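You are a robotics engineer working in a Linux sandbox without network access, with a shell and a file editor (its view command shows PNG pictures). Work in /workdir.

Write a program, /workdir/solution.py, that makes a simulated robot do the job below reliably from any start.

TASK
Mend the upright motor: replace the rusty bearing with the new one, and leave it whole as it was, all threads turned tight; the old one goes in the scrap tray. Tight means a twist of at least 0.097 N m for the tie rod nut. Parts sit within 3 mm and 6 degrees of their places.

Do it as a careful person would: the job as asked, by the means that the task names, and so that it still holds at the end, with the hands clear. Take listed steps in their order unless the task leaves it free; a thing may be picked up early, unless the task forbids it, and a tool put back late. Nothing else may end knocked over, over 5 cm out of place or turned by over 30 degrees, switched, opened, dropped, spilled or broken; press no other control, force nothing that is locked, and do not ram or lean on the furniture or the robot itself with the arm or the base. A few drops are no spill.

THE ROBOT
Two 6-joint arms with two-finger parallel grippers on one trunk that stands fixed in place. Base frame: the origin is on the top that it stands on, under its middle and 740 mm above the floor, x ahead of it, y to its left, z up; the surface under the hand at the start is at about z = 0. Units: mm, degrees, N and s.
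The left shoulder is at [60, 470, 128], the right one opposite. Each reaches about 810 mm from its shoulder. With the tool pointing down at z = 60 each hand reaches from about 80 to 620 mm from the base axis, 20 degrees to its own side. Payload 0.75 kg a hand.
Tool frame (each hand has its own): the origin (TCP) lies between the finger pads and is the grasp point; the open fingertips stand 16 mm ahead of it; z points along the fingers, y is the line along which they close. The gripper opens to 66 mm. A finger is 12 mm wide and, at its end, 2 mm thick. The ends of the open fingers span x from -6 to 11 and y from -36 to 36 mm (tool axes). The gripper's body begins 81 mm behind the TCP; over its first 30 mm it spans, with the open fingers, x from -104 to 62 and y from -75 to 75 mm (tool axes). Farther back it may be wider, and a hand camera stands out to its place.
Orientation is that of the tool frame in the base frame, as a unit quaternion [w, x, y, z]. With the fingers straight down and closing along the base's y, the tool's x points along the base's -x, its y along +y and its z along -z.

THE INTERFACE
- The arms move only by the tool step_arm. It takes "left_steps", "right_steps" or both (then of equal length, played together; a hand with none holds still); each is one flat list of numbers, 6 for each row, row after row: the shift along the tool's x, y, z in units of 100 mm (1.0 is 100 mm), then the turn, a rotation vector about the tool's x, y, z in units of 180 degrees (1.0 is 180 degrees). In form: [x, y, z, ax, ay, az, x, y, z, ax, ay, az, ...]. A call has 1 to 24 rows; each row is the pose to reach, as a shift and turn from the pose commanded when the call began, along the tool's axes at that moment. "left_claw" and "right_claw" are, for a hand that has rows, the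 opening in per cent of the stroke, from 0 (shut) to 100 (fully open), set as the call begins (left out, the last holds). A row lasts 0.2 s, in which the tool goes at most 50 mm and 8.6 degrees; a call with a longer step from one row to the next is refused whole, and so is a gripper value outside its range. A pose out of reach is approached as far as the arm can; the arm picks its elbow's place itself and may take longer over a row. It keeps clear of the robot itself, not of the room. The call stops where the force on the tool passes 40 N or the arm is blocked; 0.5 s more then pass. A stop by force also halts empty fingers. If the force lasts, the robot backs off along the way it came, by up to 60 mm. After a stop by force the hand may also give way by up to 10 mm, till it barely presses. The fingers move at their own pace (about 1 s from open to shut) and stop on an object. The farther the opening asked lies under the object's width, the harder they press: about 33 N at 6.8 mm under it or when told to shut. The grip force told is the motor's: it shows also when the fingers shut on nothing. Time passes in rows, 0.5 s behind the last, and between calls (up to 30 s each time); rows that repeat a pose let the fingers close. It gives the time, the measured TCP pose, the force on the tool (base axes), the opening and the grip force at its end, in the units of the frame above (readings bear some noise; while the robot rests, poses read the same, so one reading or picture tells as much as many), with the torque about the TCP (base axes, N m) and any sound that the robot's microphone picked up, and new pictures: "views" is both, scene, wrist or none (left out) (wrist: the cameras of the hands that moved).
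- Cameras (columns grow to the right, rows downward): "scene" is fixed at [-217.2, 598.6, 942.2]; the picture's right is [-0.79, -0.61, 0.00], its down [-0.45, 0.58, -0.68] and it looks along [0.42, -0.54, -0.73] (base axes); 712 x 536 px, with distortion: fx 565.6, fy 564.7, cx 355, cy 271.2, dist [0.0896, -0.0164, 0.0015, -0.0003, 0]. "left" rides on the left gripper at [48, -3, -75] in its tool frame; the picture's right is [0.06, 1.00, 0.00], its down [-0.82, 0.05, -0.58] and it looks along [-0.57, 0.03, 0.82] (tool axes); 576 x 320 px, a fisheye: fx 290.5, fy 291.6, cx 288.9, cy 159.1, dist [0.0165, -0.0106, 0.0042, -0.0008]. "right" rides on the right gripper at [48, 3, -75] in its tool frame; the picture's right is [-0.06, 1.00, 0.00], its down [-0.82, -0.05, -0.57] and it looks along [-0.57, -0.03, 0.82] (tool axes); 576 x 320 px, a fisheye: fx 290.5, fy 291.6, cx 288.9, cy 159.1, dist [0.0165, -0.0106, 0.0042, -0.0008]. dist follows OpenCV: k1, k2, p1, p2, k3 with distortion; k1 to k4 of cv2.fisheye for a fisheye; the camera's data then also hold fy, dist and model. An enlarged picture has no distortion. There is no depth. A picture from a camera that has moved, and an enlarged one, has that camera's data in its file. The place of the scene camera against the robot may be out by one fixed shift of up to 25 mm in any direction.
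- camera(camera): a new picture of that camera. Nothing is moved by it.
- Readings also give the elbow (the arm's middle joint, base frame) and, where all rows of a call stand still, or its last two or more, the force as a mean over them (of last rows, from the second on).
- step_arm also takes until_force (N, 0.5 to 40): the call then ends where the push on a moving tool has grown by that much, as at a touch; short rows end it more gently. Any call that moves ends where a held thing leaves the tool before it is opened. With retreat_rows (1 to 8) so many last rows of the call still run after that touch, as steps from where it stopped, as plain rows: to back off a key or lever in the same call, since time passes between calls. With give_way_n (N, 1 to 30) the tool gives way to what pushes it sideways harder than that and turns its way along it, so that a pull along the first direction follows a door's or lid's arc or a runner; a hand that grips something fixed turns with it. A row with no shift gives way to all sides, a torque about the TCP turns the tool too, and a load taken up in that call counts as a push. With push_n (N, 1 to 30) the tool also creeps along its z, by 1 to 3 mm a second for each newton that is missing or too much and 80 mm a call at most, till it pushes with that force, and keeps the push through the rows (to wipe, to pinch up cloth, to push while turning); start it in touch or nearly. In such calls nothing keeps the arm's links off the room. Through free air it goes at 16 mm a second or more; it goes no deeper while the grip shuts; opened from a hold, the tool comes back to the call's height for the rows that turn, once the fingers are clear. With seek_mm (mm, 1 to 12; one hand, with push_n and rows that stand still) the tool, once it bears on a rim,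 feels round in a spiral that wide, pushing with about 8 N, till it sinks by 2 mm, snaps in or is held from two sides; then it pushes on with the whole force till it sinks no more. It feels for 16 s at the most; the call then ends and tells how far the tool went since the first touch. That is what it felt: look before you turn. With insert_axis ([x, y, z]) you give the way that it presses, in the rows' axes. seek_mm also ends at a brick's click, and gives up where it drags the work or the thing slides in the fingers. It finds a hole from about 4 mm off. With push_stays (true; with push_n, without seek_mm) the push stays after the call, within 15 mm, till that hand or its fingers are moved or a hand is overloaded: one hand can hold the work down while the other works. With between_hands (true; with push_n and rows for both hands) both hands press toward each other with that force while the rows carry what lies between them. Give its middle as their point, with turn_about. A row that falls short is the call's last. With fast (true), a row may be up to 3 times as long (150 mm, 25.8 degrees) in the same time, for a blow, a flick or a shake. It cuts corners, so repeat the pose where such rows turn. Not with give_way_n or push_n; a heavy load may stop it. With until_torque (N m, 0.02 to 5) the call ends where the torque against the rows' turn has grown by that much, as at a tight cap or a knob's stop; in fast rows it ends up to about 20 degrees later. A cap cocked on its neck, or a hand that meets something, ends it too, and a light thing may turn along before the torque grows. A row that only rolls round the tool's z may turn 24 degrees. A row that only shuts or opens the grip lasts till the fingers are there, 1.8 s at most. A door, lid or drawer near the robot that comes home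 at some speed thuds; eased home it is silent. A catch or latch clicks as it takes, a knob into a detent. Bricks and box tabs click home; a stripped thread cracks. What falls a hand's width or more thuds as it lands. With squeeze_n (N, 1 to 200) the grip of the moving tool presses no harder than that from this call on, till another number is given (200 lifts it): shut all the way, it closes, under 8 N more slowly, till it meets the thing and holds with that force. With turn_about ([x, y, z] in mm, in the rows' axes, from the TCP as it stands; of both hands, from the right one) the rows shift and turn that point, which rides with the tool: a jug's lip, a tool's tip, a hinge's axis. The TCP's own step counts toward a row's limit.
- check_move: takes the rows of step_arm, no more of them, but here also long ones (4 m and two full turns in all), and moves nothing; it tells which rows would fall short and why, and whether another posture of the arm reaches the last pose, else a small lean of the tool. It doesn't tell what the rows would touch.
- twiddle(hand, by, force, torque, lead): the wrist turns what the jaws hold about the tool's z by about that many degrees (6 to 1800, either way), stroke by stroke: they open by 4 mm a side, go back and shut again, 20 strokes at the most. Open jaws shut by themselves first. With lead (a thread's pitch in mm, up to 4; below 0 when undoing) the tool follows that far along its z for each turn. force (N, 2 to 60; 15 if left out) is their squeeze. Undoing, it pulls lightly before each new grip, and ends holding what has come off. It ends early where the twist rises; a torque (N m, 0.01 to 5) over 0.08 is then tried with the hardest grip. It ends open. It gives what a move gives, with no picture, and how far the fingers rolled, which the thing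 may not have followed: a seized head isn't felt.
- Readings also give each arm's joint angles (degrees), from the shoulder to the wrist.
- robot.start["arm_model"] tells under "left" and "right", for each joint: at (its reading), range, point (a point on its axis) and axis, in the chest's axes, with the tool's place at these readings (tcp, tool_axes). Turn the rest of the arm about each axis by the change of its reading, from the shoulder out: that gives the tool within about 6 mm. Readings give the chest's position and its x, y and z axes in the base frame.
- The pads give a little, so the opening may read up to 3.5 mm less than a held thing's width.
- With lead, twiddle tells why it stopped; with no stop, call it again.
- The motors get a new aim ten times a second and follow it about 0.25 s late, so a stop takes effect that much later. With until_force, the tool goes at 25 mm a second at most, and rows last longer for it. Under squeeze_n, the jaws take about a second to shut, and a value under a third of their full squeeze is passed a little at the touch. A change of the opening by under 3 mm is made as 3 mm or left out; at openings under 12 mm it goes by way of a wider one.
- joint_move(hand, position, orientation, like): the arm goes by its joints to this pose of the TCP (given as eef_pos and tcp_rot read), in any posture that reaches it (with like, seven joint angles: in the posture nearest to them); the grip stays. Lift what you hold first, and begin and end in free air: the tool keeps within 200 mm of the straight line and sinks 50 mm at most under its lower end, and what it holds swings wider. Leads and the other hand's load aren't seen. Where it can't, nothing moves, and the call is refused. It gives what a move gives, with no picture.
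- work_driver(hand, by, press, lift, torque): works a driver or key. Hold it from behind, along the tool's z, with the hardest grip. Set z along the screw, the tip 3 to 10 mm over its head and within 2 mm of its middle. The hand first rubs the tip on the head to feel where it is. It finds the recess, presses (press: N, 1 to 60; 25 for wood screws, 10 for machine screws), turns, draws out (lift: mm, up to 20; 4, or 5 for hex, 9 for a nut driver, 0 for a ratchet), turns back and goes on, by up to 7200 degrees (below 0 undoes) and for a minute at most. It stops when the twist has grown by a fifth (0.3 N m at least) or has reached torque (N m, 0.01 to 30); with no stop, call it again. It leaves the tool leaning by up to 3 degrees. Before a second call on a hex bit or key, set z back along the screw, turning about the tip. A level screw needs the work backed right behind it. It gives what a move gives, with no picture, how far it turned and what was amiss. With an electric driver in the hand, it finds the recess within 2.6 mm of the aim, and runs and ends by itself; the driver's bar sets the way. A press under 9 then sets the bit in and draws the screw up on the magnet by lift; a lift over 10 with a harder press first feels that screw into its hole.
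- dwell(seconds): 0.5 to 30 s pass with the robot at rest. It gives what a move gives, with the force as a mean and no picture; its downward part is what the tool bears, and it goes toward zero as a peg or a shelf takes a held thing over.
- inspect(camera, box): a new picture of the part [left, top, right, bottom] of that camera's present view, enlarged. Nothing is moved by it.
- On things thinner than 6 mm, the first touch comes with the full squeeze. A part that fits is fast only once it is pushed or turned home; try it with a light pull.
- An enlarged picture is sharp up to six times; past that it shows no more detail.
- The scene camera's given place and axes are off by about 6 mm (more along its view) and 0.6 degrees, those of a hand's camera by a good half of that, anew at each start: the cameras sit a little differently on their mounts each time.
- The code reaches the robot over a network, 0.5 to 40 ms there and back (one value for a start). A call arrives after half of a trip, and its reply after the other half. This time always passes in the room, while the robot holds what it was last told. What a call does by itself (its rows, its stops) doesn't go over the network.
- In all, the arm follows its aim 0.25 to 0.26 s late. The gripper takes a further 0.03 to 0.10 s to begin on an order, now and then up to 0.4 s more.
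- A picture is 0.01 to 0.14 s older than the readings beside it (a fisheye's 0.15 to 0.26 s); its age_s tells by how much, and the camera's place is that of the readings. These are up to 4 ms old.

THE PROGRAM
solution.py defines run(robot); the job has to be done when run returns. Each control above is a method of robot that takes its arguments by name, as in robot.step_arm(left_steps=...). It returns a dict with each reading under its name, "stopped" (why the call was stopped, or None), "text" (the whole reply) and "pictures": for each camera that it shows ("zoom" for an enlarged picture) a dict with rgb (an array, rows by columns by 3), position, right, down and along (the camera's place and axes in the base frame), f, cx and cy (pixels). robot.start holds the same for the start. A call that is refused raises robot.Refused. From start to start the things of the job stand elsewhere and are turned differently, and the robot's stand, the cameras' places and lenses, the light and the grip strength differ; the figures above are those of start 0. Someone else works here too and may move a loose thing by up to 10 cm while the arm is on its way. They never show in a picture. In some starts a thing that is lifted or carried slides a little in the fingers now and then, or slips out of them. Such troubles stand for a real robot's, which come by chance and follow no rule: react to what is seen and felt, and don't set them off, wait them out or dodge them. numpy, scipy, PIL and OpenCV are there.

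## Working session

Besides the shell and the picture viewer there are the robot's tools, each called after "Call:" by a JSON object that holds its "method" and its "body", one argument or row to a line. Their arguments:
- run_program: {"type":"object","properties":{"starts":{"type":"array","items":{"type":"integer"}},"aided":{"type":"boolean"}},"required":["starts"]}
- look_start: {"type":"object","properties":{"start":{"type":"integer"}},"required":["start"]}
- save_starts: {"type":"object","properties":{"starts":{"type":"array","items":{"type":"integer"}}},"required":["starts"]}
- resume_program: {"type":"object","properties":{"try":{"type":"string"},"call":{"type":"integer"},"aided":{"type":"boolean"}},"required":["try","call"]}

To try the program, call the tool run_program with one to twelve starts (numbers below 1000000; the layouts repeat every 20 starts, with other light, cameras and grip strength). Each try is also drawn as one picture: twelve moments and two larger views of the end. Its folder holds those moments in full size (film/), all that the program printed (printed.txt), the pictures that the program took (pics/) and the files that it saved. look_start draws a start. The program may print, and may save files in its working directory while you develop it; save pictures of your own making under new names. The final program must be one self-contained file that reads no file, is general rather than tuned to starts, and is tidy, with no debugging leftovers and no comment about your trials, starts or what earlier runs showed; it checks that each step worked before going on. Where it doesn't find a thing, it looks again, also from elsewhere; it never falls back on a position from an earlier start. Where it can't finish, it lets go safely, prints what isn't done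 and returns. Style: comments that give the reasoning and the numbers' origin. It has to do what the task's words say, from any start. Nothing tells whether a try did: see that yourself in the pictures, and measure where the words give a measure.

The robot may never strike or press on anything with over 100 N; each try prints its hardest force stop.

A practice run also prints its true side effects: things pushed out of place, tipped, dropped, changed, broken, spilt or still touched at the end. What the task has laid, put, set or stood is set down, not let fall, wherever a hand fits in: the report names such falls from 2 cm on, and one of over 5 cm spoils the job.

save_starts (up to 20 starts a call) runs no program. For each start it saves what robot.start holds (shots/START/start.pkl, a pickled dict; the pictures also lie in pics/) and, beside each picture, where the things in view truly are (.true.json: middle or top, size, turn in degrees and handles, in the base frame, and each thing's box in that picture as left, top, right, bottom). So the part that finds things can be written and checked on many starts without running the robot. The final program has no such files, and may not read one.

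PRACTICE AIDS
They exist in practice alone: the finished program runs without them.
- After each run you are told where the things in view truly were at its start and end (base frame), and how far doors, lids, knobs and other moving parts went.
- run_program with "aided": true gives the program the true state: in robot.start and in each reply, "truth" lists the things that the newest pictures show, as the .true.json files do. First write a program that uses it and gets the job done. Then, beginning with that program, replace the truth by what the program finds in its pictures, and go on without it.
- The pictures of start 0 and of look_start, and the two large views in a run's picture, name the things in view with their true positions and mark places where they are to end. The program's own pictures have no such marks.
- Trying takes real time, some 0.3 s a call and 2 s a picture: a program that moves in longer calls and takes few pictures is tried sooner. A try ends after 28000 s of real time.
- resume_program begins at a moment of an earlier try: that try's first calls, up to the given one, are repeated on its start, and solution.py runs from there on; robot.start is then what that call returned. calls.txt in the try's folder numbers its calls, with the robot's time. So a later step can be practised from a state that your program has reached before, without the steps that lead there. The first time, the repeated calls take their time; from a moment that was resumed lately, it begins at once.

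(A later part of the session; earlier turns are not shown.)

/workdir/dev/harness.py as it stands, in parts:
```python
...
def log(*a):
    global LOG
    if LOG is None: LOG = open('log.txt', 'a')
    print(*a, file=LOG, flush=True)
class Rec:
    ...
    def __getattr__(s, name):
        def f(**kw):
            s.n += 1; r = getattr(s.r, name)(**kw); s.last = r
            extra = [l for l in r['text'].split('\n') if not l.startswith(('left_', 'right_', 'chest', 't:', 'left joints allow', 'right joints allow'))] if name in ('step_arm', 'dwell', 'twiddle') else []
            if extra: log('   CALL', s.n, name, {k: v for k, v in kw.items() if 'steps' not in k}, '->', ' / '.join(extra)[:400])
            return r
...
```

```bash
cd /workdir; for k in 0 1 2 3 5 6 8 9 12 14 17 19; do echo "== $k"; grep -E "CALL|TROUBLE|^ *! |> press|> drag|> put_aside|> recover|> search" runs/035_start$k/log.txt | cut -c1-230; done
```

```text
== 0
> search(motor)  #9
 > search(scrap tray)  #49
 > search(new bearing)  #52
> put_aside(end shield)  #300
   CALL 339 step_arm {} -> heard: pop
 > put_aside(new bearing)  #354
> press(new bearing)  #423
   CALL 434 step_arm {'until_force': 38} -> heard: snap / stops so far: 1, the hardest at 45 N / stopped in row 11 (left hand): the force on the tool passed its limit at 45 N (the readings are from after the stop); the commanded p
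   CALL 435 step_arm {'left_claw': 78.78787878787878} -> stops so far: 1, the hardest at 45 N
   CALL 436 dwell {'seconds': 0.5} -> stops so far: 1, the hardest at 45 N
   CALL 440 dwell {'seconds': 0.5} -> stops so far: 1, the hardest at 45 N
   CALL 442 step_arm {'left_claw': 100.0} -> stops so far: 1, the hardest at 45 N
   CALL 443 dwell {'seconds': 0.5} -> stops so far: 1, the hardest at 45 N
   CALL 445 step_arm {'until_force': 25} -> stops so far: 1, the hardest at 45 N
   CALL 446 step_arm {} -> stops so far: 1, the hardest at 45 N
   CALL 447 step_arm {} -> stops so far: 1, the hardest at 45 N
   CALL 448 step_arm {} -> stops so far: 1, the hardest at 45 N
   CALL 449 step_arm {} -> stops so far: 1, the hardest at 45 N
   CALL 450 step_arm {} -> stops so far: 1, the hardest at 45 N
   CALL 451 step_arm {'left_claw': 0.0} -> stops so far: 1, the hardest at 45 N
   CALL 452 step_arm {} -> stops so far: 1, the hardest at 45 N
   CALL 453 dwell {'seconds': 0.5} -> stops so far: 1, the hardest at 45 N
   CALL 455 step_arm {} -> stops so far: 1, the hardest at 45 N
   CALL 456 dwell {'seconds': 0.5} -> stops so far: 1, the hardest at 45 N
   CALL 458 step_arm {} -> stops so far: 1, the hardest at 45 N
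   CALL 459 step_arm {} -> stops so far: 1, the hardest at 45 N
   CALL 460 step_arm {} -> stops so far: 1, the hardest at 45 N
   CALL 461 step_arm {} -> stops so far: 1, the hardest at 45 N
   CALL 462 step_arm {} -> stops so far: 1, the hardest at 45 N
   CALL 463 dwell {'seconds': 0.5} -> stops so far: 1, the hardest at 45 N
   CALL 465 step_arm {} -> stops so far: 1, the hardest at 45 N
   CALL 466 step_arm {} -> stops so far: 1, the hardest at 45 N
   CALL 467 step_arm {} -> stops so far: 1, the hardest at 45 N
   CALL 468 step_arm {} -> stops so far: 1, the hardest at 45 N
   CALL 469 step_arm {} -> stops so far: 1, the hardest at 45 N
   CALL 470 step_arm {} -> stops so far: 1, the hardest at 45 N
   CALL 471 step_arm {} -> stops so far: 1, the hardest at 45 N
   CALL 472 step_arm {'left_claw': 100.0} -> stops so far: 1, the hardest at 45 N
   CALL 473 step_arm {} -> stops so far: 1, the hardest at 45 N
   CALL 474 dwell {'seconds': 0.5} -> stops so far: 1, the hardest at 45 N
   CALL 478 dwell {'seconds': 0.5} -> stops so far: 1, the hardest at 45 N
   CALL 479 step_arm {'left_claw': 39.39393939393939} -> stops so far: 1, the hardest at 45 N
   CALL 480 dwell {'seconds': 0.5} -> stops so far: 1, the hardest at 45 N
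   CALL 482 step_arm {'until_force': 25} -> stops so far: 1, the hardest at 45 N
   CALL 483 step_arm {} -> stops so far: 1, the hardest at 45 N
   CALL 484 step_arm {'left_claw': 0.0} -> stops so far: 1, the hardest at 45 N
   CALL 485 step_arm {} -> stops so far: 1, the hardest at 45 N
   CALL 486 dwell {'seconds': 0.5} -> stops so far: 1, the hardest at 45 N
   CALL 488 step_arm {} -> stops so far: 1, the hardest at 45 N
   CALL 489 dwell {'seconds': 0.5} -> stops so far: 1, the hardest at 45 N
   CALL 492 step_arm {} -> stops so far: 1, the hardest at 45 N
   CALL 493 step_arm {} -> stops so far: 1, the hardest at 45 N
   CALL 494 step_arm {} -> stops so far: 1, the hardest at 45 N
   CALL 495 step_arm {} -> stops so far: 1, the hardest at 45 N
   CALL 496 dwell {'seconds': 0.5} -> stops so far: 1, the hardest at 45 N
   CALL 498 step_arm {} -> stops so far: 1, the hardest at 45 N
   CALL 499 step_arm {} -> stops so far: 1, the hardest at 45 N
   CALL 500 step_arm {} -> stops so far: 1, the hardest at 45 N
   CALL 501 step_arm {'left_claw': 39.39393939393939} -> stops so far: 1, the hardest at 45 N
   CALL 502 step_arm {} -> stops so far: 1, the hardest at 45 N
   CALL 503 step_arm {'left_claw': 39.39393939393939} -> stops so far: 1, the hardest at 45 N
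   CALL 504 step_arm {} -> stops so far: 1, the hardest at 45 N
   CALL 505 step_arm {} -> stops so far: 1, the hardest at 45 N
   CALL 506 step_arm {} -> stops so far: 1, the hardest at 45 N
   CALL 507 step_arm {} -> stops so far: 1, the hardest at 45 N
   CALL 508 step_arm {} -> stops so far: 1, the hardest at 45 N
   CALL 509 step_arm {} -> stops so far: 1, the hardest at 45 N
   CALL 510 step_arm {} -> stops so far: 1, the hardest at 45 N
   CALL 511 step_arm {'left_claw': 39.39393939393939} -> stops so far: 1, the hardest at 45 N
   CALL 512 step_arm {} -> stops so far: 1, the hardest at 45 N
   CALL 513 dwell {'seconds': 0.5} -> stops so far: 1, the hardest at 45 N
   CALL 516 step_arm {} -> stops so far: 1, the hardest at 45 N
   CALL 517 step_arm {} -> stops so far: 1, the hardest at 45 N
   CALL 518 step_arm {'left_claw': 0.0} -> stops so far: 1, the hardest at 45 N
   CALL 519 step_arm {} -> stops so far: 1, the hardest at 45 N
   CALL 520 step_arm {} -> stops so far: 1, the hardest at 45 N
   CALL 521 step_arm {} -> stops so far: 1, the hardest at 45 N
   CALL 522 step_arm {'left_claw': 39.39393939393939} -> stops so far: 1, the hardest at 45 N
   CALL 523 step_arm {} -> stops so far: 1, the hardest at 45 N
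   CALL 524 dwell {'seconds': 0.5} -> stops so far: 1, the hardest at 45 N
   CALL 527 step_arm {'left_claw': 0.0} -> stops so far: 1, the hardest at 45 N
   CALL 528 step_arm {} -> stops so far: 1, the hardest at 45 N
   CALL 529 step_arm {} -> stops so far: 1, the hardest at 45 N
   CALL 530 step_arm {} -> stops so far: 1, the hardest at 45 N
   CALL 531 step_arm {'left_claw': 39.39393939393939} -> stops so far: 1, the hardest at 45 N
   CALL 532 step_arm {} -> stops so far: 1, the hardest at 45 N
   CALL 533 dwell {'seconds': 0.5} -> stops so far: 1, the hardest at 45 N
   CALL 536 step_arm {'left_claw': 0.0} -> stops so far: 1, the hardest at 45 N
   CALL 537 step_arm {} -> stops so far: 1, the hardest at 45 N
   CALL 538 step_arm {} -> stops so far: 1, the hardest at 45 N
   CALL 539 step_arm {} -> stops so far: 1, the hardest at 45 N
   CALL 540 step_arm {'left_claw': 39.39393939393939} -> stops so far: 1, the hardest at 45 N
   CALL 541 step_arm {} -> stops so far: 1, the hardest at 45 N
   CALL 542 dwell {'seconds': 0.5} -> stops so far: 1, the hardest at 45 N
   CALL 545 step_arm {} -> stops so far: 1, the hardest at 45 N
   CALL 546 step_arm {'left_claw': 0.0} -> stops so far: 1, the hardest at 45 N
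   CALL 547 step_arm {} -> stops so far: 1, the hardest at 45 N
   CALL 548 step_arm {} -> stops so far: 1, the hardest at 45 N
   CALL 549 step_arm {} -> stops so far: 1, the hardest at 45 N
   CALL 550 step_arm {'left_claw': 39.39393939393939} -> stops so far: 1, the hardest at 45 N
   CALL 551 step_arm {} -> stops so far: 1, the hardest at 45 N
   CALL 552 dwell {'seconds': 0.5} -> stops so far: 1, the hardest at 45 N
   CALL 555 step_arm {'left_claw': 0.0} -> stops so far: 1, the hardest at 45 N
   CALL 556 step_arm {} -> stops so far: 1, the hardest at 45 N
   CALL 557 step_arm {} -> stops so far: 1, the hardest at 45 N
   CALL 558 step_arm {} -> stops so far: 1, the hardest at 45 N
   CALL 559 step_arm {'left_claw': 39.39393939393939} -> stops so far: 1, the hardest at 45 N
   CALL 560 step_arm {} -> stops so far: 1, the hardest at 45 N
   CALL 561 dwell {'seconds': 0.5} -> stops so far: 1, the hardest at 45 N
   CALL 564 step_arm {'left_claw': 0.0} -> stops so far: 1, the hardest at 45 N
   CALL 565 step_arm {} -> stops so far: 1, the hardest at 45 N
   CALL 566 step_arm {} -> stops so far: 1, the hardest at 45 N
   CALL 567 step_arm {} -> stops so far: 1, the hardest at 45 N
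   CALL 568 step_arm {'left_claw': 39.39393939393939} -> stops so far: 1, the hardest at 45 N
   CALL 569 step_arm {} -> stops so far: 1, the hardest at 45 N
   CALL 570 dwell {'seconds': 0.5} -> stops so far: 1, the hardest at 45 N
   CALL 573 step_arm {'left_claw': 0.0} -> stops so far: 1, the hardest at 45 N
   CALL 574 step_arm {} -> stops so far: 1, the hardest at 45 N
   CALL 575 step_arm {} -> stops so far: 1, the hardest at 45 N
   CALL 576 step_arm {} -> stops so far: 1, the hardest at 45 N
   CALL 577 step_arm {} -> stops so far: 1, the hardest at 45 N
   CALL 578 step_arm {} -> stops so far: 1, the hardest at 45 N
   CALL 579 step_arm {} -> stops so far: 1, the hardest at 45 N
   CALL 580 step_arm {} -> stops so far: 1, the hardest at 45 N
   CALL 581 step_arm {} -> stops so far: 1, the hardest at 45 N
   CALL 582 step_arm {} -> stops so far: 1, the hardest at 45 N
   CALL 583 step_arm {} -> stops so far: 1, the hardest at 45 N
   CALL 584 step_arm {} -> stops so far: 1, the hardest at 45 N
   CALL 585 step_arm {} -> stops so far: 1, the hardest at 45 N
   CALL 586 step_arm {} -> stops so far: 1, the hardest at 45 N
   CALL 587 step_arm {} -> stops so far: 1, the hardest at 45 N
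   CALL 588 step_arm {} -> stops so far: 1, the hardest at 45 N
   CALL 589 step_arm {} -> stops so far: 1, the hardest at 45 N
   CALL 590 step_arm {} -> stops so far: 1, the hardest at 45 N
   CALL 591 step_arm {} -> stops so far: 1, the hardest at 45 N
   CALL 592 step_arm {'left_claw': 39.39393939393939} -> stops so far: 1, the hardest at 45 N
   CALL 593 step_arm {} -> stops so far: 1, the hardest at 45 N
   CALL 594 dwell {'seconds': 0.5} -> stops so far: 1, the hardest at 45 N
   CALL 597 step_arm {} -> stops so far: 1, the hardest at 45 N
   CALL 598 step_arm {'left_claw': 0.0} -> stops so far: 1, the hardest at 45 N
   CALL 599 step_arm {} -> stops so far: 1, the hardest at 45 N
   CALL 600 step_arm {} -> stops so far: 1, the hardest at 45 N
   CALL 601 step_arm {} -> stops so far: 1, the hardest at 45 N
   CALL 602 step_arm {} -> stops so far: 1, the hardest at 45 N
   CALL 603 step_arm {} -> stops so far: 1, the hardest at 45 N
   CALL 604 step_arm {} -> stops so far: 1, the hardest at 45 N
   CALL 605 step_arm {} -> stops so far: 1, the hardest at 45 N
   CALL 606 step_arm {} -> stops so far: 1, the hardest at 45 N
   CALL 607 step_arm {} -> stops so far: 1, the hardest at 45 N
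   CALL 608 step_arm {} -> stops so far: 1, the hardest at 45 N
   CALL 609 step_arm {} -> stops so far: 1, the hardest at 45 N
   CALL 610 step_arm {} -> stops so far: 1, the hardest at 45 N
   CALL 611 step_arm {} -> stops so far: 1, the hardest at 45 N
   CALL 612 step_arm {} -> stops so far: 1, the hardest at 45 N
   CALL 613 step_arm {} -> stops so far: 1, the hardest at 45 N
   CALL 614 step_arm {} -> stops so far: 1, the hardest at 45 N
   CALL 615 step_arm {} -> stops so far: 1, the hardest at 45 N
   CALL 616 step_arm {} -> stops so far: 1, the hardest at 45 N
   CALL 617 dwell {'seconds': 0.5} -> stops so far: 1, the hardest at 45 N
   CALL 618 step_arm {} -> stops so far: 1, the hardest at 45 N
   CALL 619 dwell {'seconds': 0.5} -> stops so far: 1, the hardest at 45 N
   CALL 620 step_arm {} -> stops so far: 1, the hardest at 45 N
   CALL 621 dwell {'seconds': 0.5} -> stops so far: 1, the hardest at 45 N
   CALL 622 step_arm {} -> stops so far: 1, the hardest at 45 N
   CALL 623 dwell {'seconds': 0.5} -> stops so far: 1, the hardest at 45 N
   CALL 624 step_arm {} -> stops so far: 1, the hardest at 45 N
   CALL 625 step_arm {'left_claw': 39.39393939393939} -> stops so far: 1, the hardest at 45 N
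   CALL 626 dwell {'seconds': 0.5} -> stops so far: 1, the hardest at 45 N
   CALL 629 step_arm {} -> stops so far: 1, the hardest at 45 N
   CALL 631 dwell {'seconds': 0.5} -> stops so far: 1, the hardest at 45 N
   CALL 632 step_arm {'left_claw': 39.39393939393939} -> stops so far: 1, the hardest at 45 N
   CALL 633 step_arm {'left_claw': 39.39393939393939} -> stops so far: 1, the hardest at 45 N
   CALL 634 dwell {'seconds': 0.5} -> stops so far: 1, the hardest at 45 N
   CALL 636 step_arm {'until_force': 25} -> stops so far: 1, the hardest at 45 N
   CALL 637 step_arm {'left_claw': 0.0} -> stops so far: 1, the hardest at 45 N
   CALL 638 step_arm {} -> stops so far: 1, the hardest at 45 N
   CALL 639 dwell {'seconds': 0.5} -> stops so far: 1, the hardest at 45 N
   CALL 641 step_arm {} -> stops so far: 1, the hardest at 45 N
   CALL 642 step_arm {} -> stops so far: 1, the hardest at 45 N
   CALL 643 dwell {'seconds': 0.5} -> stops so far: 1, the hardest at 45 N
   CALL 646 step_arm {} -> stops so far: 1, the hardest at 45 N
   CALL 647 step_arm {} -> stops so far: 1, the hardest at 45 N
   CALL 648 step_arm {} -> stops so far: 1, the hardest at 45 N
   CALL 649 step_arm {} -> stops so far: 1, the hardest at 45 N
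   CALL 650 step_arm {} -> stops so far: 1, the hardest at 45 N
   CALL 651 step_arm {} -> stops so far: 1, the hardest at 45 N
   CALL 652 step_arm {} -> stops so far: 1, the hardest at 45 N
   CALL 653 step_arm {} -> stops so far: 1, the hardest at 45 N
   CALL 654 dwell {'seconds': 0.5} -> stops so far: 1, the hardest at 45 N
   CALL 656 step_arm {} -> stops so far: 1, the hardest at 45 N
   CALL 657 step_arm {} -> stops so far: 1, the hardest at 45 N
   CALL 658 step_arm {'left_claw': 39.39393939393939} -> stops so far: 1, the hardest at 45 N
   CALL 659 step_arm {} -> stops so far: 1, the hardest at 45 N
   CALL 660 step_arm {'left_claw': 39.39393939393939} -> stops so far: 1, the hardest at 45 N
   CALL 661 step_arm {} -> stops so far: 1, the hardest at 45 N
   CALL 662 step_arm {} -> stops so far: 1, the hardest at 45 N
   CALL 663 step_arm {} -> stops so far: 1, the hardest at 45 N
   CALL 664 step_arm {} -> stops so far: 1, the hardest at 45 N
   CALL 665 step_arm {} -> stops so far: 1, the hardest at 45 N
   CALL 666 step_arm {} -> stops so far: 1, the hardest at 45 N
   CALL 667 step_arm {} -> stops so far: 1, the hardest at 45 N
   CALL 668 step_arm {'left_claw': 39.39393939393939} -> stops so far: 1, the hardest at 45 N
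   CALL 669 step_arm {} -> stops so far: 1, the hardest at 45 N
   CALL 670 dwell {'seconds': 0.5} -> stops so far: 1, the hardest at 45 N
   CALL 673 step_arm {} -> stops so far: 1, the hardest at 45 N
   CALL 674 step_arm {} -> stops so far: 1, the hardest at 45 N
   CALL 675 step_arm {} -> stops so far: 1, the hardest at 45 N
   CALL 676 step_arm {} -> stops so far: 1, the hardest at 45 N
   CALL 677 step_arm {'left_claw': 0.0} -> stops so far: 1, the hardest at 45 N
   CALL 678 step_arm {} -> stops so far: 1, the hardest at 45 N
   CALL 679 step_arm {} -> stops so far: 1, the hardest at 45 N
   CALL 680 step_arm {} -> stops so far: 1, the hardest at 45 N
   CALL 681 step_arm {'left_claw': 39.39393939393939} -> stops so far: 1, the hardest at 45 N
   CALL 682 step_arm {} -> stops so far: 1, the hardest at 45 N
   CALL 683 dwell {'seconds': 0.5} -> stops so far: 1, the hardest at 45 N
   CALL 686 step_arm {'left_claw': 0.0} -> stops so far: 1, the hardest at 45 N
   CALL 687 step_arm {} -> stops so far: 1, the hardest at 45 N
< truncated lines 220-3007 >
...  CALL 531 dwell {'seconds': 0.5} -> stops so far: 1, the hardest at 44 N
   CALL 534 step_arm {'left_claw': 0.0} -> stops so far: 1, the hardest at 44 N
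   CALL 535 step_arm {} -> stops so far: 1, the hardest at 44 N
   CALL 536 step_arm {} -> stops so far: 1, the hardest at 44 N
   CALL 537 step_arm {} -> stops so far: 1, the hardest at 44 N
   CALL 538 step_arm {'left_claw': 39.39393939393939} -> stops so far: 1, the hardest at 44 N
   CALL 539 step_arm {} -> stops so far: 1, the hardest at 44 N
   CALL 540 dwell {'seconds': 0.5} -> stops so far: 1, the hardest at 44 N
   CALL 543 step_arm {} -> stops so far: 1, the hardest at 44 N
   CALL 544 step_arm {} -> stops so far: 1, the hardest at 44 N
   CALL 545 step_arm {} -> stops so far: 1, the hardest at 44 N
   CALL 546 step_arm {'left_claw': 0.0} -> stops so far: 1, the hardest at 44 N
   CALL 547 step_arm {} -> stops so far: 1, the hardest at 44 N
   CALL 548 step_arm {} -> stops so far: 1, the hardest at 44 N
   CALL 549 step_arm {} -> stops so far: 1, the hardest at 44 N
   CALL 550 step_arm {} -> stops so far: 1, the hardest at 44 N
   CALL 551 step_arm {} -> stops so far: 1, the hardest at 44 N
   CALL 552 step_arm {} -> stops so far: 1, the hardest at 44 N
   CALL 553 step_arm {} -> stops so far: 1, the hardest at 44 N
   CALL 554 step_arm {} -> stops so far: 1, the hardest at 44 N
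   CALL 555 step_arm {} -> stops so far: 1, the hardest at 44 N
   CALL 556 step_arm {} -> stops so far: 1, the hardest at 44 N
   CALL 557 step_arm {} -> stops so far: 1, the hardest at 44 N
   CALL 558 step_arm {} -> stops so far: 1, the hardest at 44 N
   CALL 559 step_arm {} -> stops so far: 1, the hardest at 44 N
   CALL 560 step_arm {} -> stops so far: 1, the hardest at 44 N
   CALL 561 step_arm {} -> stops so far: 1, the hardest at 44 N
   CALL 562 step_arm {} -> stops so far: 1, the hardest at 44 N
   CALL 563 step_arm {} -> stops so far: 1, the hardest at 44 N
   CALL 564 step_arm {} -> stops so far: 1, the hardest at 44 N
   CALL 565 step_arm {} -> stops so far: 1, the hardest at 44 N
   CALL 566 step_arm {} -> stops so far: 1, the hardest at 44 N
   CALL 567 step_arm {} -> stops so far: 1, the hardest at 44 N
   CALL 568 step_arm {} -> stops so far: 1, the hardest at 44 N
   CALL 569 step_arm {'left_claw': 39.39393939393939} -> stops so far: 1, the hardest at 44 N
   CALL 570 step_arm {} -> stops so far: 1, the hardest at 44 N
   CALL 571 dwell {'seconds': 0.5} -> stops so far: 1, the hardest at 44 N
   CALL 574 step_arm {'left_claw': 0.0} -> stops so far: 1, the hardest at 44 N
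   CALL 575 step_arm {} -> stops so far: 1, the hardest at 44 N
   CALL 576 step_arm {} -> stops so far: 1, the hardest at 44 N
   CALL 577 step_arm {} -> stops so far: 1, the hardest at 44 N
   CALL 578 step_arm {} -> stops so far: 1, the hardest at 44 N
   CALL 579 step_arm {} -> stops so far: 1, the hardest at 44 N
   CALL 580 step_arm {} -> stops so far: 1, the hardest at 44 N
   CALL 581 step_arm {} -> stops so far: 1, the hardest at 44 N
   CALL 582 step_arm {} -> stops so far: 1, the hardest at 44 N
   CALL 583 step_arm {} -> stops so far: 1, the hardest at 44 N
   CALL 584 step_arm {} -> stops so far: 1, the hardest at 44 N
   CALL 585 step_arm {} -> stops so far: 1, the hardest at 44 N
   CALL 586 step_arm {} -> stops so far: 1, the hardest at 44 N
   CALL 587 step_arm {} -> stops so far: 1, the hardest at 44 N
   CALL 588 step_arm {} -> stops so far: 1, the hardest at 44 N
   CALL 589 step_arm {} -> stops so far: 1, the hardest at 44 N
   CALL 590 step_arm {} -> stops so far: 1, the hardest at 44 N
   CALL 591 step_arm {} -> stops so far: 1, the hardest at 44 N
   CALL 592 dwell {'seconds': 0.5} -> stops so far: 1, the hardest at 44 N
   CALL 593 step_arm {} -> stops so far: 1, the hardest at 44 N
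   CALL 594 dwell {'seconds': 0.5} -> stops so far: 1, the hardest at 44 N
   CALL 595 step_arm {} -> stops so far: 1, the hardest at 44 N
   CALL 596 dwell {'seconds': 0.5} -> stops so far: 1, the hardest at 44 N
   CALL 597 step_arm {} -> stops so far: 1, the hardest at 44 N
   CALL 598 step_arm {'left_claw': 39.39393939393939} -> stops so far: 1, the hardest at 44 N
   CALL 599 dwell {'seconds': 0.5} -> stops so far: 1, the hardest at 44 N
   CALL 602 step_arm {} -> stops so far: 1, the hardest at 44 N
   CALL 604 dwell {'seconds': 0.5} -> stops so far: 1, the hardest at 44 N
   CALL 605 step_arm {'left_claw': 39.39393939393939} -> stops so far: 1, the hardest at 44 N
   CALL 606 step_arm {'left_claw': 39.39393939393939} -> stops so far: 1, the hardest at 44 N
   CALL 607 dwell {'seconds': 0.5} -> stops so far: 1, the hardest at 44 N
   CALL 609 step_arm {'until_force': 25} -> stops so far: 1, the hardest at 44 N
   CALL 610 step_arm {} -> stops so far: 1, the hardest at 44 N
   CALL 611 step_arm {} -> stops so far: 1, the hardest at 44 N
   CALL 612 step_arm {} -> stops so far: 1, the hardest at 44 N
   CALL 613 step_arm {} -> stops so far: 1, the hardest at 44 N
   CALL 614 step_arm {'left_claw': 0.0} -> stops so far: 1, the hardest at 44 N
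   CALL 615 step_arm {} -> stops so far: 1, the hardest at 44 N
   CALL 616 dwell {'seconds': 0.5} -> stops so far: 1, the hardest at 44 N
   CALL 618 step_arm {} -> stops so far: 1, the hardest at 44 N
   CALL 619 step_arm {} -> stops so far: 1, the hardest at 44 N
   CALL 620 dwell {'seconds': 0.5} -> stops so far: 1, the hardest at 44 N
   CALL 623 step_arm {} -> stops so far: 1, the hardest at 44 N
   CALL 624 step_arm {} -> stops so far: 1, the hardest at 44 N
   CALL 625 step_arm {} -> stops so far: 1, the hardest at 44 N
   CALL 626 step_arm {} -> stops so far: 1, the hardest at 44 N
   CALL 627 step_arm {} -> stops so far: 1, the hardest at 44 N
   CALL 628 dwell {'seconds': 0.5} -> stops so far: 1, the hardest at 44 N
   CALL 630 step_arm {} -> stops so far: 1, the hardest at 44 N
   CALL 631 step_arm {} -> stops so far: 1, the hardest at 44 N
   CALL 632 step_arm {'left_claw': 39.39393939393939} -> stops so far: 1, the hardest at 44 N
   CALL 633 step_arm {} -> stops so far: 1, the hardest at 44 N
   CALL 634 step_arm {'left_claw': 39.39393939393939} -> stops so far: 1, the hardest at 44 N
   CALL 635 step_arm {} -> stops so far: 1, the hardest at 44 N
   CALL 636 step_arm {} -> stops so far: 1, the hardest at 44 N
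   CALL 637 step_arm {} -> stops so far: 1, the hardest at 44 N
   CALL 638 step_arm {} -> stops so far: 1, the hardest at 44 N
   CALL 639 step_arm {} -> stops so far: 1, the hardest at 44 N
   CALL 640 step_arm {} -> stops so far: 1, the hardest at 44 N
   CALL 641 step_arm {} -> stops so far: 1, the hardest at 44 N
   CALL 642 step_arm {'left_claw': 39.39393939393939} -> stops so far: 1, the hardest at 44 N
   CALL 643 step_arm {} -> stops so far: 1, the hardest at 44 N
   CALL 644 dwell {'seconds': 0.5} -> stops so far: 1, the hardest at 44 N
   CALL 647 step_arm {} -> stops so far: 1, the hardest at 44 N
   CALL 648 step_arm {'left_claw': 0.0} -> stops so far: 1, the hardest at 44 N
   CALL 649 step_arm {} -> stops so far: 1, the hardest at 44 N
   CALL 650 step_arm {} -> stops so far: 1, the hardest at 44 N
   CALL 651 step_arm {} -> stops so far: 1, the hardest at 44 N
   CALL 652 step_arm {'left_claw': 39.39393939393939} -> stops so far: 1, the hardest at 44 N
   CALL 653 step_arm {} -> stops so far: 1, the hardest at 44 N
   CALL 654 dwell {'seconds': 0.5} -> stops so far: 1, the hardest at 44 N
   CALL 657 step_arm {} -> stops so far: 1, the hardest at 44 N
   CALL 658 step_arm {} -> stops so far: 1, the hardest at 44 N
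   CALL 659 step_arm {'left_claw': 0.0} -> stops so far: 1, the hardest at 44 N
   CALL 660 step_arm {} -> stops so far: 1, the hardest at 44 N
   CALL 661 step_arm {} -> stops so far: 1, the hardest at 44 N
   CALL 662 step_arm {} -> stops so far: 1, the hardest at 44 N
   CALL 663 step_arm {'left_claw': 39.39393939393939} -> stops so far: 1, the hardest at 44 N
   CALL 664 step_arm {} -> stops so far: 1, the hardest at 44 N
   CALL 665 dwell {'seconds': 0.5} -> stops so far: 1, the hardest at 44 N
   CALL 668 step_arm {} -> stops so far: 1, the hardest at 44 N
   CALL 669 step_arm {'left_claw': 0.0} -> stops so far: 1, the hardest at 44 N
   CALL 670 step_arm {} -> stops so far: 1, the hardest at 44 N
   CALL 671 step_arm {} -> stops so far: 1, the hardest at 44 N
   CALL 672 step_arm {} -> stops so far: 1, the hardest at 44 N
   CALL 673 step_arm {'left_claw': 39.39393939393939} -> stops so far: 1, the hardest at 44 N
   CALL 674 step_arm {} -> stops so far: 1, the hardest at 44 N
   CALL 675 dwell {'seconds': 0.5} -> stops so far: 1, the hardest at 44 N
   CALL 678 step_arm {} -> stops so far: 1, the hardest at 44 N
   CALL 679 step_arm {'left_claw': 0.0} -> stops so far: 1, the hardest at 44 N
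   CALL 680 step_arm {} -> stops so far: 1, the hardest at 44 N
   CALL 681 step_arm {} -> stops so far: 1, the hardest at 44 N
   CALL 682 step_arm {} -> stops so far: 1, the hardest at 44 N
   CALL 683 step_arm {'left_claw': 39.39393939393939} -> stops so far: 1, the hardest at 44 N
   CALL 684 step_arm {} -> stops so far: 1, the hardest at 44 N
   CALL 685 dwell {'seconds': 0.5} -> stops so far: 1, the hardest at 44 N
   CALL 688 step_arm {'left_claw': 0.0} -> stops so far: 1, the hardest at 44 N
   CALL 689 step_arm {} -> stops so far: 1, the hardest at 44 N
   CALL 690 step_arm {} -> stops so far: 1, the hardest at 44 N
   CALL 691 step_arm {} -> stops so far: 1, the hardest at 44 N
   CALL 692 step_arm {'left_claw': 39.39393939393939} -> stops so far: 1, the hardest at 44 N
   CALL 693 step_arm {} -> stops so far: 1, the hardest at 44 N
   CALL 694 dwell {'seconds': 0.5} -> stops so far: 1, the hardest at 44 N
   CALL 697 step_arm {'left_claw': 0.0} -> stops so far: 1, the hardest at 44 N
   CALL 698 step_arm {} -> stops so far: 1, the hardest at 44 N
   CALL 699 step_arm {} -> stops so far: 1, the hardest at 44 N
   CALL 700 step_arm {} -> stops so far: 1, the hardest at 44 N
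   CALL 701 step_arm {'left_claw': 39.39393939393939} -> stops so far: 1, the hardest at 44 N
   CALL 702 step_arm {} -> stops so far: 1, the hardest at 44 N
   CALL 703 dwell {'seconds': 0.5} -> stops so far: 1, the hardest at 44 N
   CALL 706 step_arm {} -> stops so far: 1, the hardest at 44 N
   CALL 707 step_arm {'left_claw': 0.0} -> stops so far: 1, the hardest at 44 N
   CALL 708 step_arm {} -> stops so far: 1, the hardest at 44 N
   CALL 709 step_arm {} -> stops so far: 1, the hardest at 44 N
   CALL 710 step_arm {} -> stops so far: 1, the hardest at 44 N
   CALL 711 step_arm {} -> stops so far: 1, the hardest at 44 N
   CALL 712 step_arm {} -> stops so far: 1, the hardest at 44 N
   CALL 713 step_arm {} -> stops so far: 1, the hardest at 44 N
   CALL 714 step_arm {} -> stops so far: 1, the hardest at 44 N
   CALL 715 step_arm {} -> stops so far: 1, the hardest at 44 N
   CALL 716 step_arm {} -> stops so far: 1, the hardest at 44 N
   CALL 717 step_arm {} -> stops so far: 1, the hardest at 44 N
   CALL 718 step_arm {} -> stops so far: 1, the hardest at 44 N
   CALL 719 step_arm {} -> stops so far: 1, the hardest at 44 N
   CALL 720 step_arm {} -> stops so far: 1, the hardest at 44 N
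   CALL 721 step_arm {} -> stops so far: 1, the hardest at 44 N
   CALL 722 step_arm {} -> stops so far: 1, the hardest at 44 N
   CALL 723 step_arm {} -> stops so far: 1, the hardest at 44 N
   CALL 724 step_arm {} -> stops so far: 1, the hardest at 44 N
   CALL 725 step_arm {} -> stops so far: 1, the hardest at 44 N
   CALL 726 step_arm {} -> stops so far: 1, the hardest at 44 N
   CALL 727 step_arm {} -> stops so far: 1, the hardest at 44 N
   CALL 728 step_arm {} -> stops so far: 1, the hardest at 44 N
   CALL 729 step_arm {} -> stops so far: 1, the hardest at 44 N
   CALL 730 step_arm {} -> stops so far: 1, the hardest at 44 N
   CALL 731 step_arm {} -> stops so far: 1, the hardest at 44 N
   CALL 732 step_arm {} -> stops so far: 1, the hardest at 44 N
   CALL 733 step_arm {} -> stops so far: 1, the hardest at 44 N
   CALL 734 step_arm {} -> stops so far: 1, the hardest at 44 N
   CALL 735 step_arm {} -> stops so far: 1, the hardest at 44 N
   CALL 736 step_arm {} -> stops so far: 1, the hardest at 44 N
   CALL 737 step_arm {} -> stops so far: 1, the hardest at 44 N
   CALL 738 step_arm {} -> stops so far: 1, the hardest at 44 N
   CALL 739 step_arm {} -> stops so far: 1, the hardest at 44 N
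   CALL 740 step_arm {} -> stops so far: 1, the hardest at 44 N
   CALL 741 step_arm {} -> stops so far: 1, the hardest at 44 N
   CALL 742 step_arm {} -> stops so far: 1, the hardest at 44 N
   CALL 743 step_arm {} -> stops so far: 1, the hardest at 44 N
   CALL 744 step_arm {} -> stops so far: 1, the hardest at 44 N
   CALL 745 step_arm {} -> stops so far: 1, the hardest at 44 N
   CALL 746 step_arm {'left_claw': 39.39393939393939} -> stops so far: 1, the hardest at 44 N
   CALL 747 step_arm {} -> stops so far: 1, the hardest at 44 N
   CALL 748 dwell {'seconds': 0.5} -> stops so far: 1, the hardest at 44 N
   CALL 751 step_arm {'left_claw': 0.0} -> stops so far: 1, the hardest at 44 N
   CALL 752 step_arm {} -> stops so far: 1, the hardest at 44 N
   CALL 753 step_arm {} -> stops so far: 1, the hardest at 44 N
   CALL 754 step_arm {} -> stops so far: 1, the hardest at 44 N
   CALL 755 step_arm {} -> stops so far: 1, the hardest at 44 N
   CALL 756 step_arm {} -> stops so far: 1, the hardest at 44 N
   CALL 757 step_arm {} -> stops so far: 1, the hardest at 44 N
   CALL 758 step_arm {} -> stops so far: 1, the hardest at 44 N
   CALL 759 step_arm {} -> stops so far: 1, the hardest at 44 N
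   CALL 760 step_arm {} -> stops so far: 1, the hardest at 44 N
   CALL 761 step_arm {} -> stops so far: 1, the hardest at 44 N
   CALL 762 step_arm {} -> stops so far: 1, the hardest at 44 N
   CALL 763 step_arm {} -> stops so far: 1, the hardest at 44 N
   CALL 764 step_arm {} -> stops so far: 1, the hardest at 44 N
   CALL 765 step_arm {} -> stops so far: 1, the hardest at 44 N
   CALL 766 step_arm {} -> stops so far: 1, the hardest at 44 N
   CALL 767 step_arm {} -> stops so far: 1, the hardest at 44 N
   CALL 768 dwell {'seconds': 0.5} -> stops so far: 1, the hardest at 44 N
   CALL 769 step_arm {} -> stops so far: 1, the hardest at 44 N
   CALL 770 dwell {'seconds': 0.5} -> stops so far: 1, the hardest at 44 N
   CALL 771 step_arm {} -> stops so far: 1, the hardest at 44 N
   CALL 772 dwell {'seconds': 0.5} -> stops so far: 1, the hardest at 44 N
   CALL 773 step_arm {} -> stops so far: 1, the hardest at 44 N
   CALL 774 step_arm {'left_claw': 39.39393939393939} -> stops so far: 1, the hardest at 44 N
   CALL 775 dwell {'seconds': 0.5} -> stops so far: 1, the hardest at 44 N
   CALL 778 step_arm {} -> stops so far: 1, the hardest at 44 N
   CALL 780 step_arm {'left_claw': 100.0} -> stops so far: 1, the hardest at 44 N
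   CALL 781 step_arm {'left_claw': 100.0} -> stops so far: 1, the hardest at 44 N
```

```bash
cd /workdir; sed -i "s/'left joints allow', 'right joints allow'))/'left joints allow', 'right joints allow', 'stops so far'))/" dev/harness.py; cat > dev/summ.sh <<'EOF'
#!/bin/bash
# usage: summ.sh RUN
for d in $(ls -d /workdir/runs/$1_start* | sort -V); do echo "== ${d##*/}"; sed -E 's/stops so far: [0-9]+, the hardest at [0-9]+ N( \/ )?//' $d/log.txt | grep -vE "CALL.*-> $" | grep -E "CALL|TROUBLE|> press|> drag|> recover|FAILED|check\(.*-> False" | sed -E 's/\(the readings are.*//; s/; the commanded.*//' | cut -c1-170; done
EOF
chmod +x dev/summ.sh; dev/summ.sh 035
```

```text
== 035_start0
   CALL 339 step_arm {} -> heard: pop
> press(new bearing)  #423
   CALL 434 step_arm {'until_force': 38} -> heard: snap / stopped in row 11 (left hand): the force on the tool passed its limit at 45 N 
== 035_start1
   CALL 302 step_arm {} -> heard: pop
> press(new bearing)  #386
   CALL 395 step_arm {'until_force': 38} -> heard: snap / stopped in row 11 (right hand): the force on the tool passed its limit at 45 N 
== 035_start2
   CALL 301 step_arm {} -> heard: pop
  > drag(new bearing)  #316
   CALL 347 step_arm {} -> stopped in row 5 (right hand): the held thing left the tool
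TROUBLE the right arm was stopped: stopped in row 5 (right hand): the held thing left the tool
> recover()  #348
> press(new bearing)  #407
   CALL 417 step_arm {'until_force': 38} -> heard: snap / stopped in row 12 (left hand): the force on the tool changed by as much as was asked
== 035_start3
   CALL 298 step_arm {} -> heard: pop
> press(new bearing)  #361
   CALL 372 step_arm {'until_force': 38} -> heard: snap / stopped in row 14 (left hand): the force on the tool changed by as much as was asked
== 035_start5
   CALL 290 step_arm {} -> heard: pop
   CALL 293 step_arm {} -> heard: thud / stopped in row 13 (right hand): the held thing left the tool
TROUBLE the right arm was stopped: stopped in row 13 (right hand): the held thing left the tool
> recover()  #294
> press(new bearing)  #368
   CALL 374 step_arm {'until_force': 38} -> heard: snap / stopped in row 10 (left hand): the force on the tool passed its limit at 44 N 
== 035_start6
   CALL 326 step_arm {} -> heard: pop
> press(new bearing)  #376
   CALL 381 step_arm {'until_force': 38} -> heard: snap / stopped in row 11 (left hand): the force on the tool passed its limit at 46 N 
== 035_start8
   CALL 308 step_arm {} -> heard: pop
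> press(new bearing)  #368
   CALL 376 step_arm {'until_force': 38} -> heard: snap / stopped in row 10 (left hand): the force on the tool passed its limit at 45 N 
   CALL 392 step_arm {} -> stopped in row 7 (left hand): the held thing left the tool
TROUBLE the left arm was stopped: stopped in row 7 (left hand): the held thing left the tool
> recover()  #393
== 035_start9
   CALL 341 step_arm {} -> heard: pop
   CALL 414 step_arm {} -> stopped in row 4 (right hand): the held thing left the tool
TROUBLE the right arm was stopped: stopped in row 4 (right hand): the held thing left the tool
> recover()  #415
> press(new bearing)  #478
   CALL 486 step_arm {'until_force': 38} -> heard: snap / stopped in row 10 (left hand): the force on the tool passed its limit at 44 N 
== 035_start12
   CALL 302 step_arm {} -> heard: pop
> press(new bearing)  #359
   CALL 369 step_arm {'until_force': 38} -> heard: snap / stopped in row 13 (left hand): the force on the tool changed by as much as was asked
== 035_start14
   CALL 308 step_arm {} -> heard: pop
> press(new bearing)  #407
   CALL 420 step_arm {'until_force': 38} -> heard: snap / stopped in row 12 (left hand): the force on the tool passed its limit at 43 N 
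== 035_start17
   CALL 309 step_arm {} -> heard: pop
> press(new bearing)  #374
   CALL 384 step_arm {'until_force': 38} -> heard: snap / stopped in row 10 (left hand): the force on the tool passed its limit at 44 N 
TROUBLE the right arm can't reach [136. -18.  19.]
> recover()  #613
== 035_start19
   CALL 310 step_arm {} -> heard: pop
   check(right, new bearing) -> False None fit(0.00/1 <[  14.9 -182.7    0.1] y0.0 t0.1> d[-3.3 -2.2  0.1  0.  -0.1  0. ]) v076 (3c 0.3s)
> press(new bearing)  #389
   CALL 399 step_arm {'until_force': 38} -> heard: snap / stopped in row 11 (left hand): the force on the tool passed its limit at 44 N 
```

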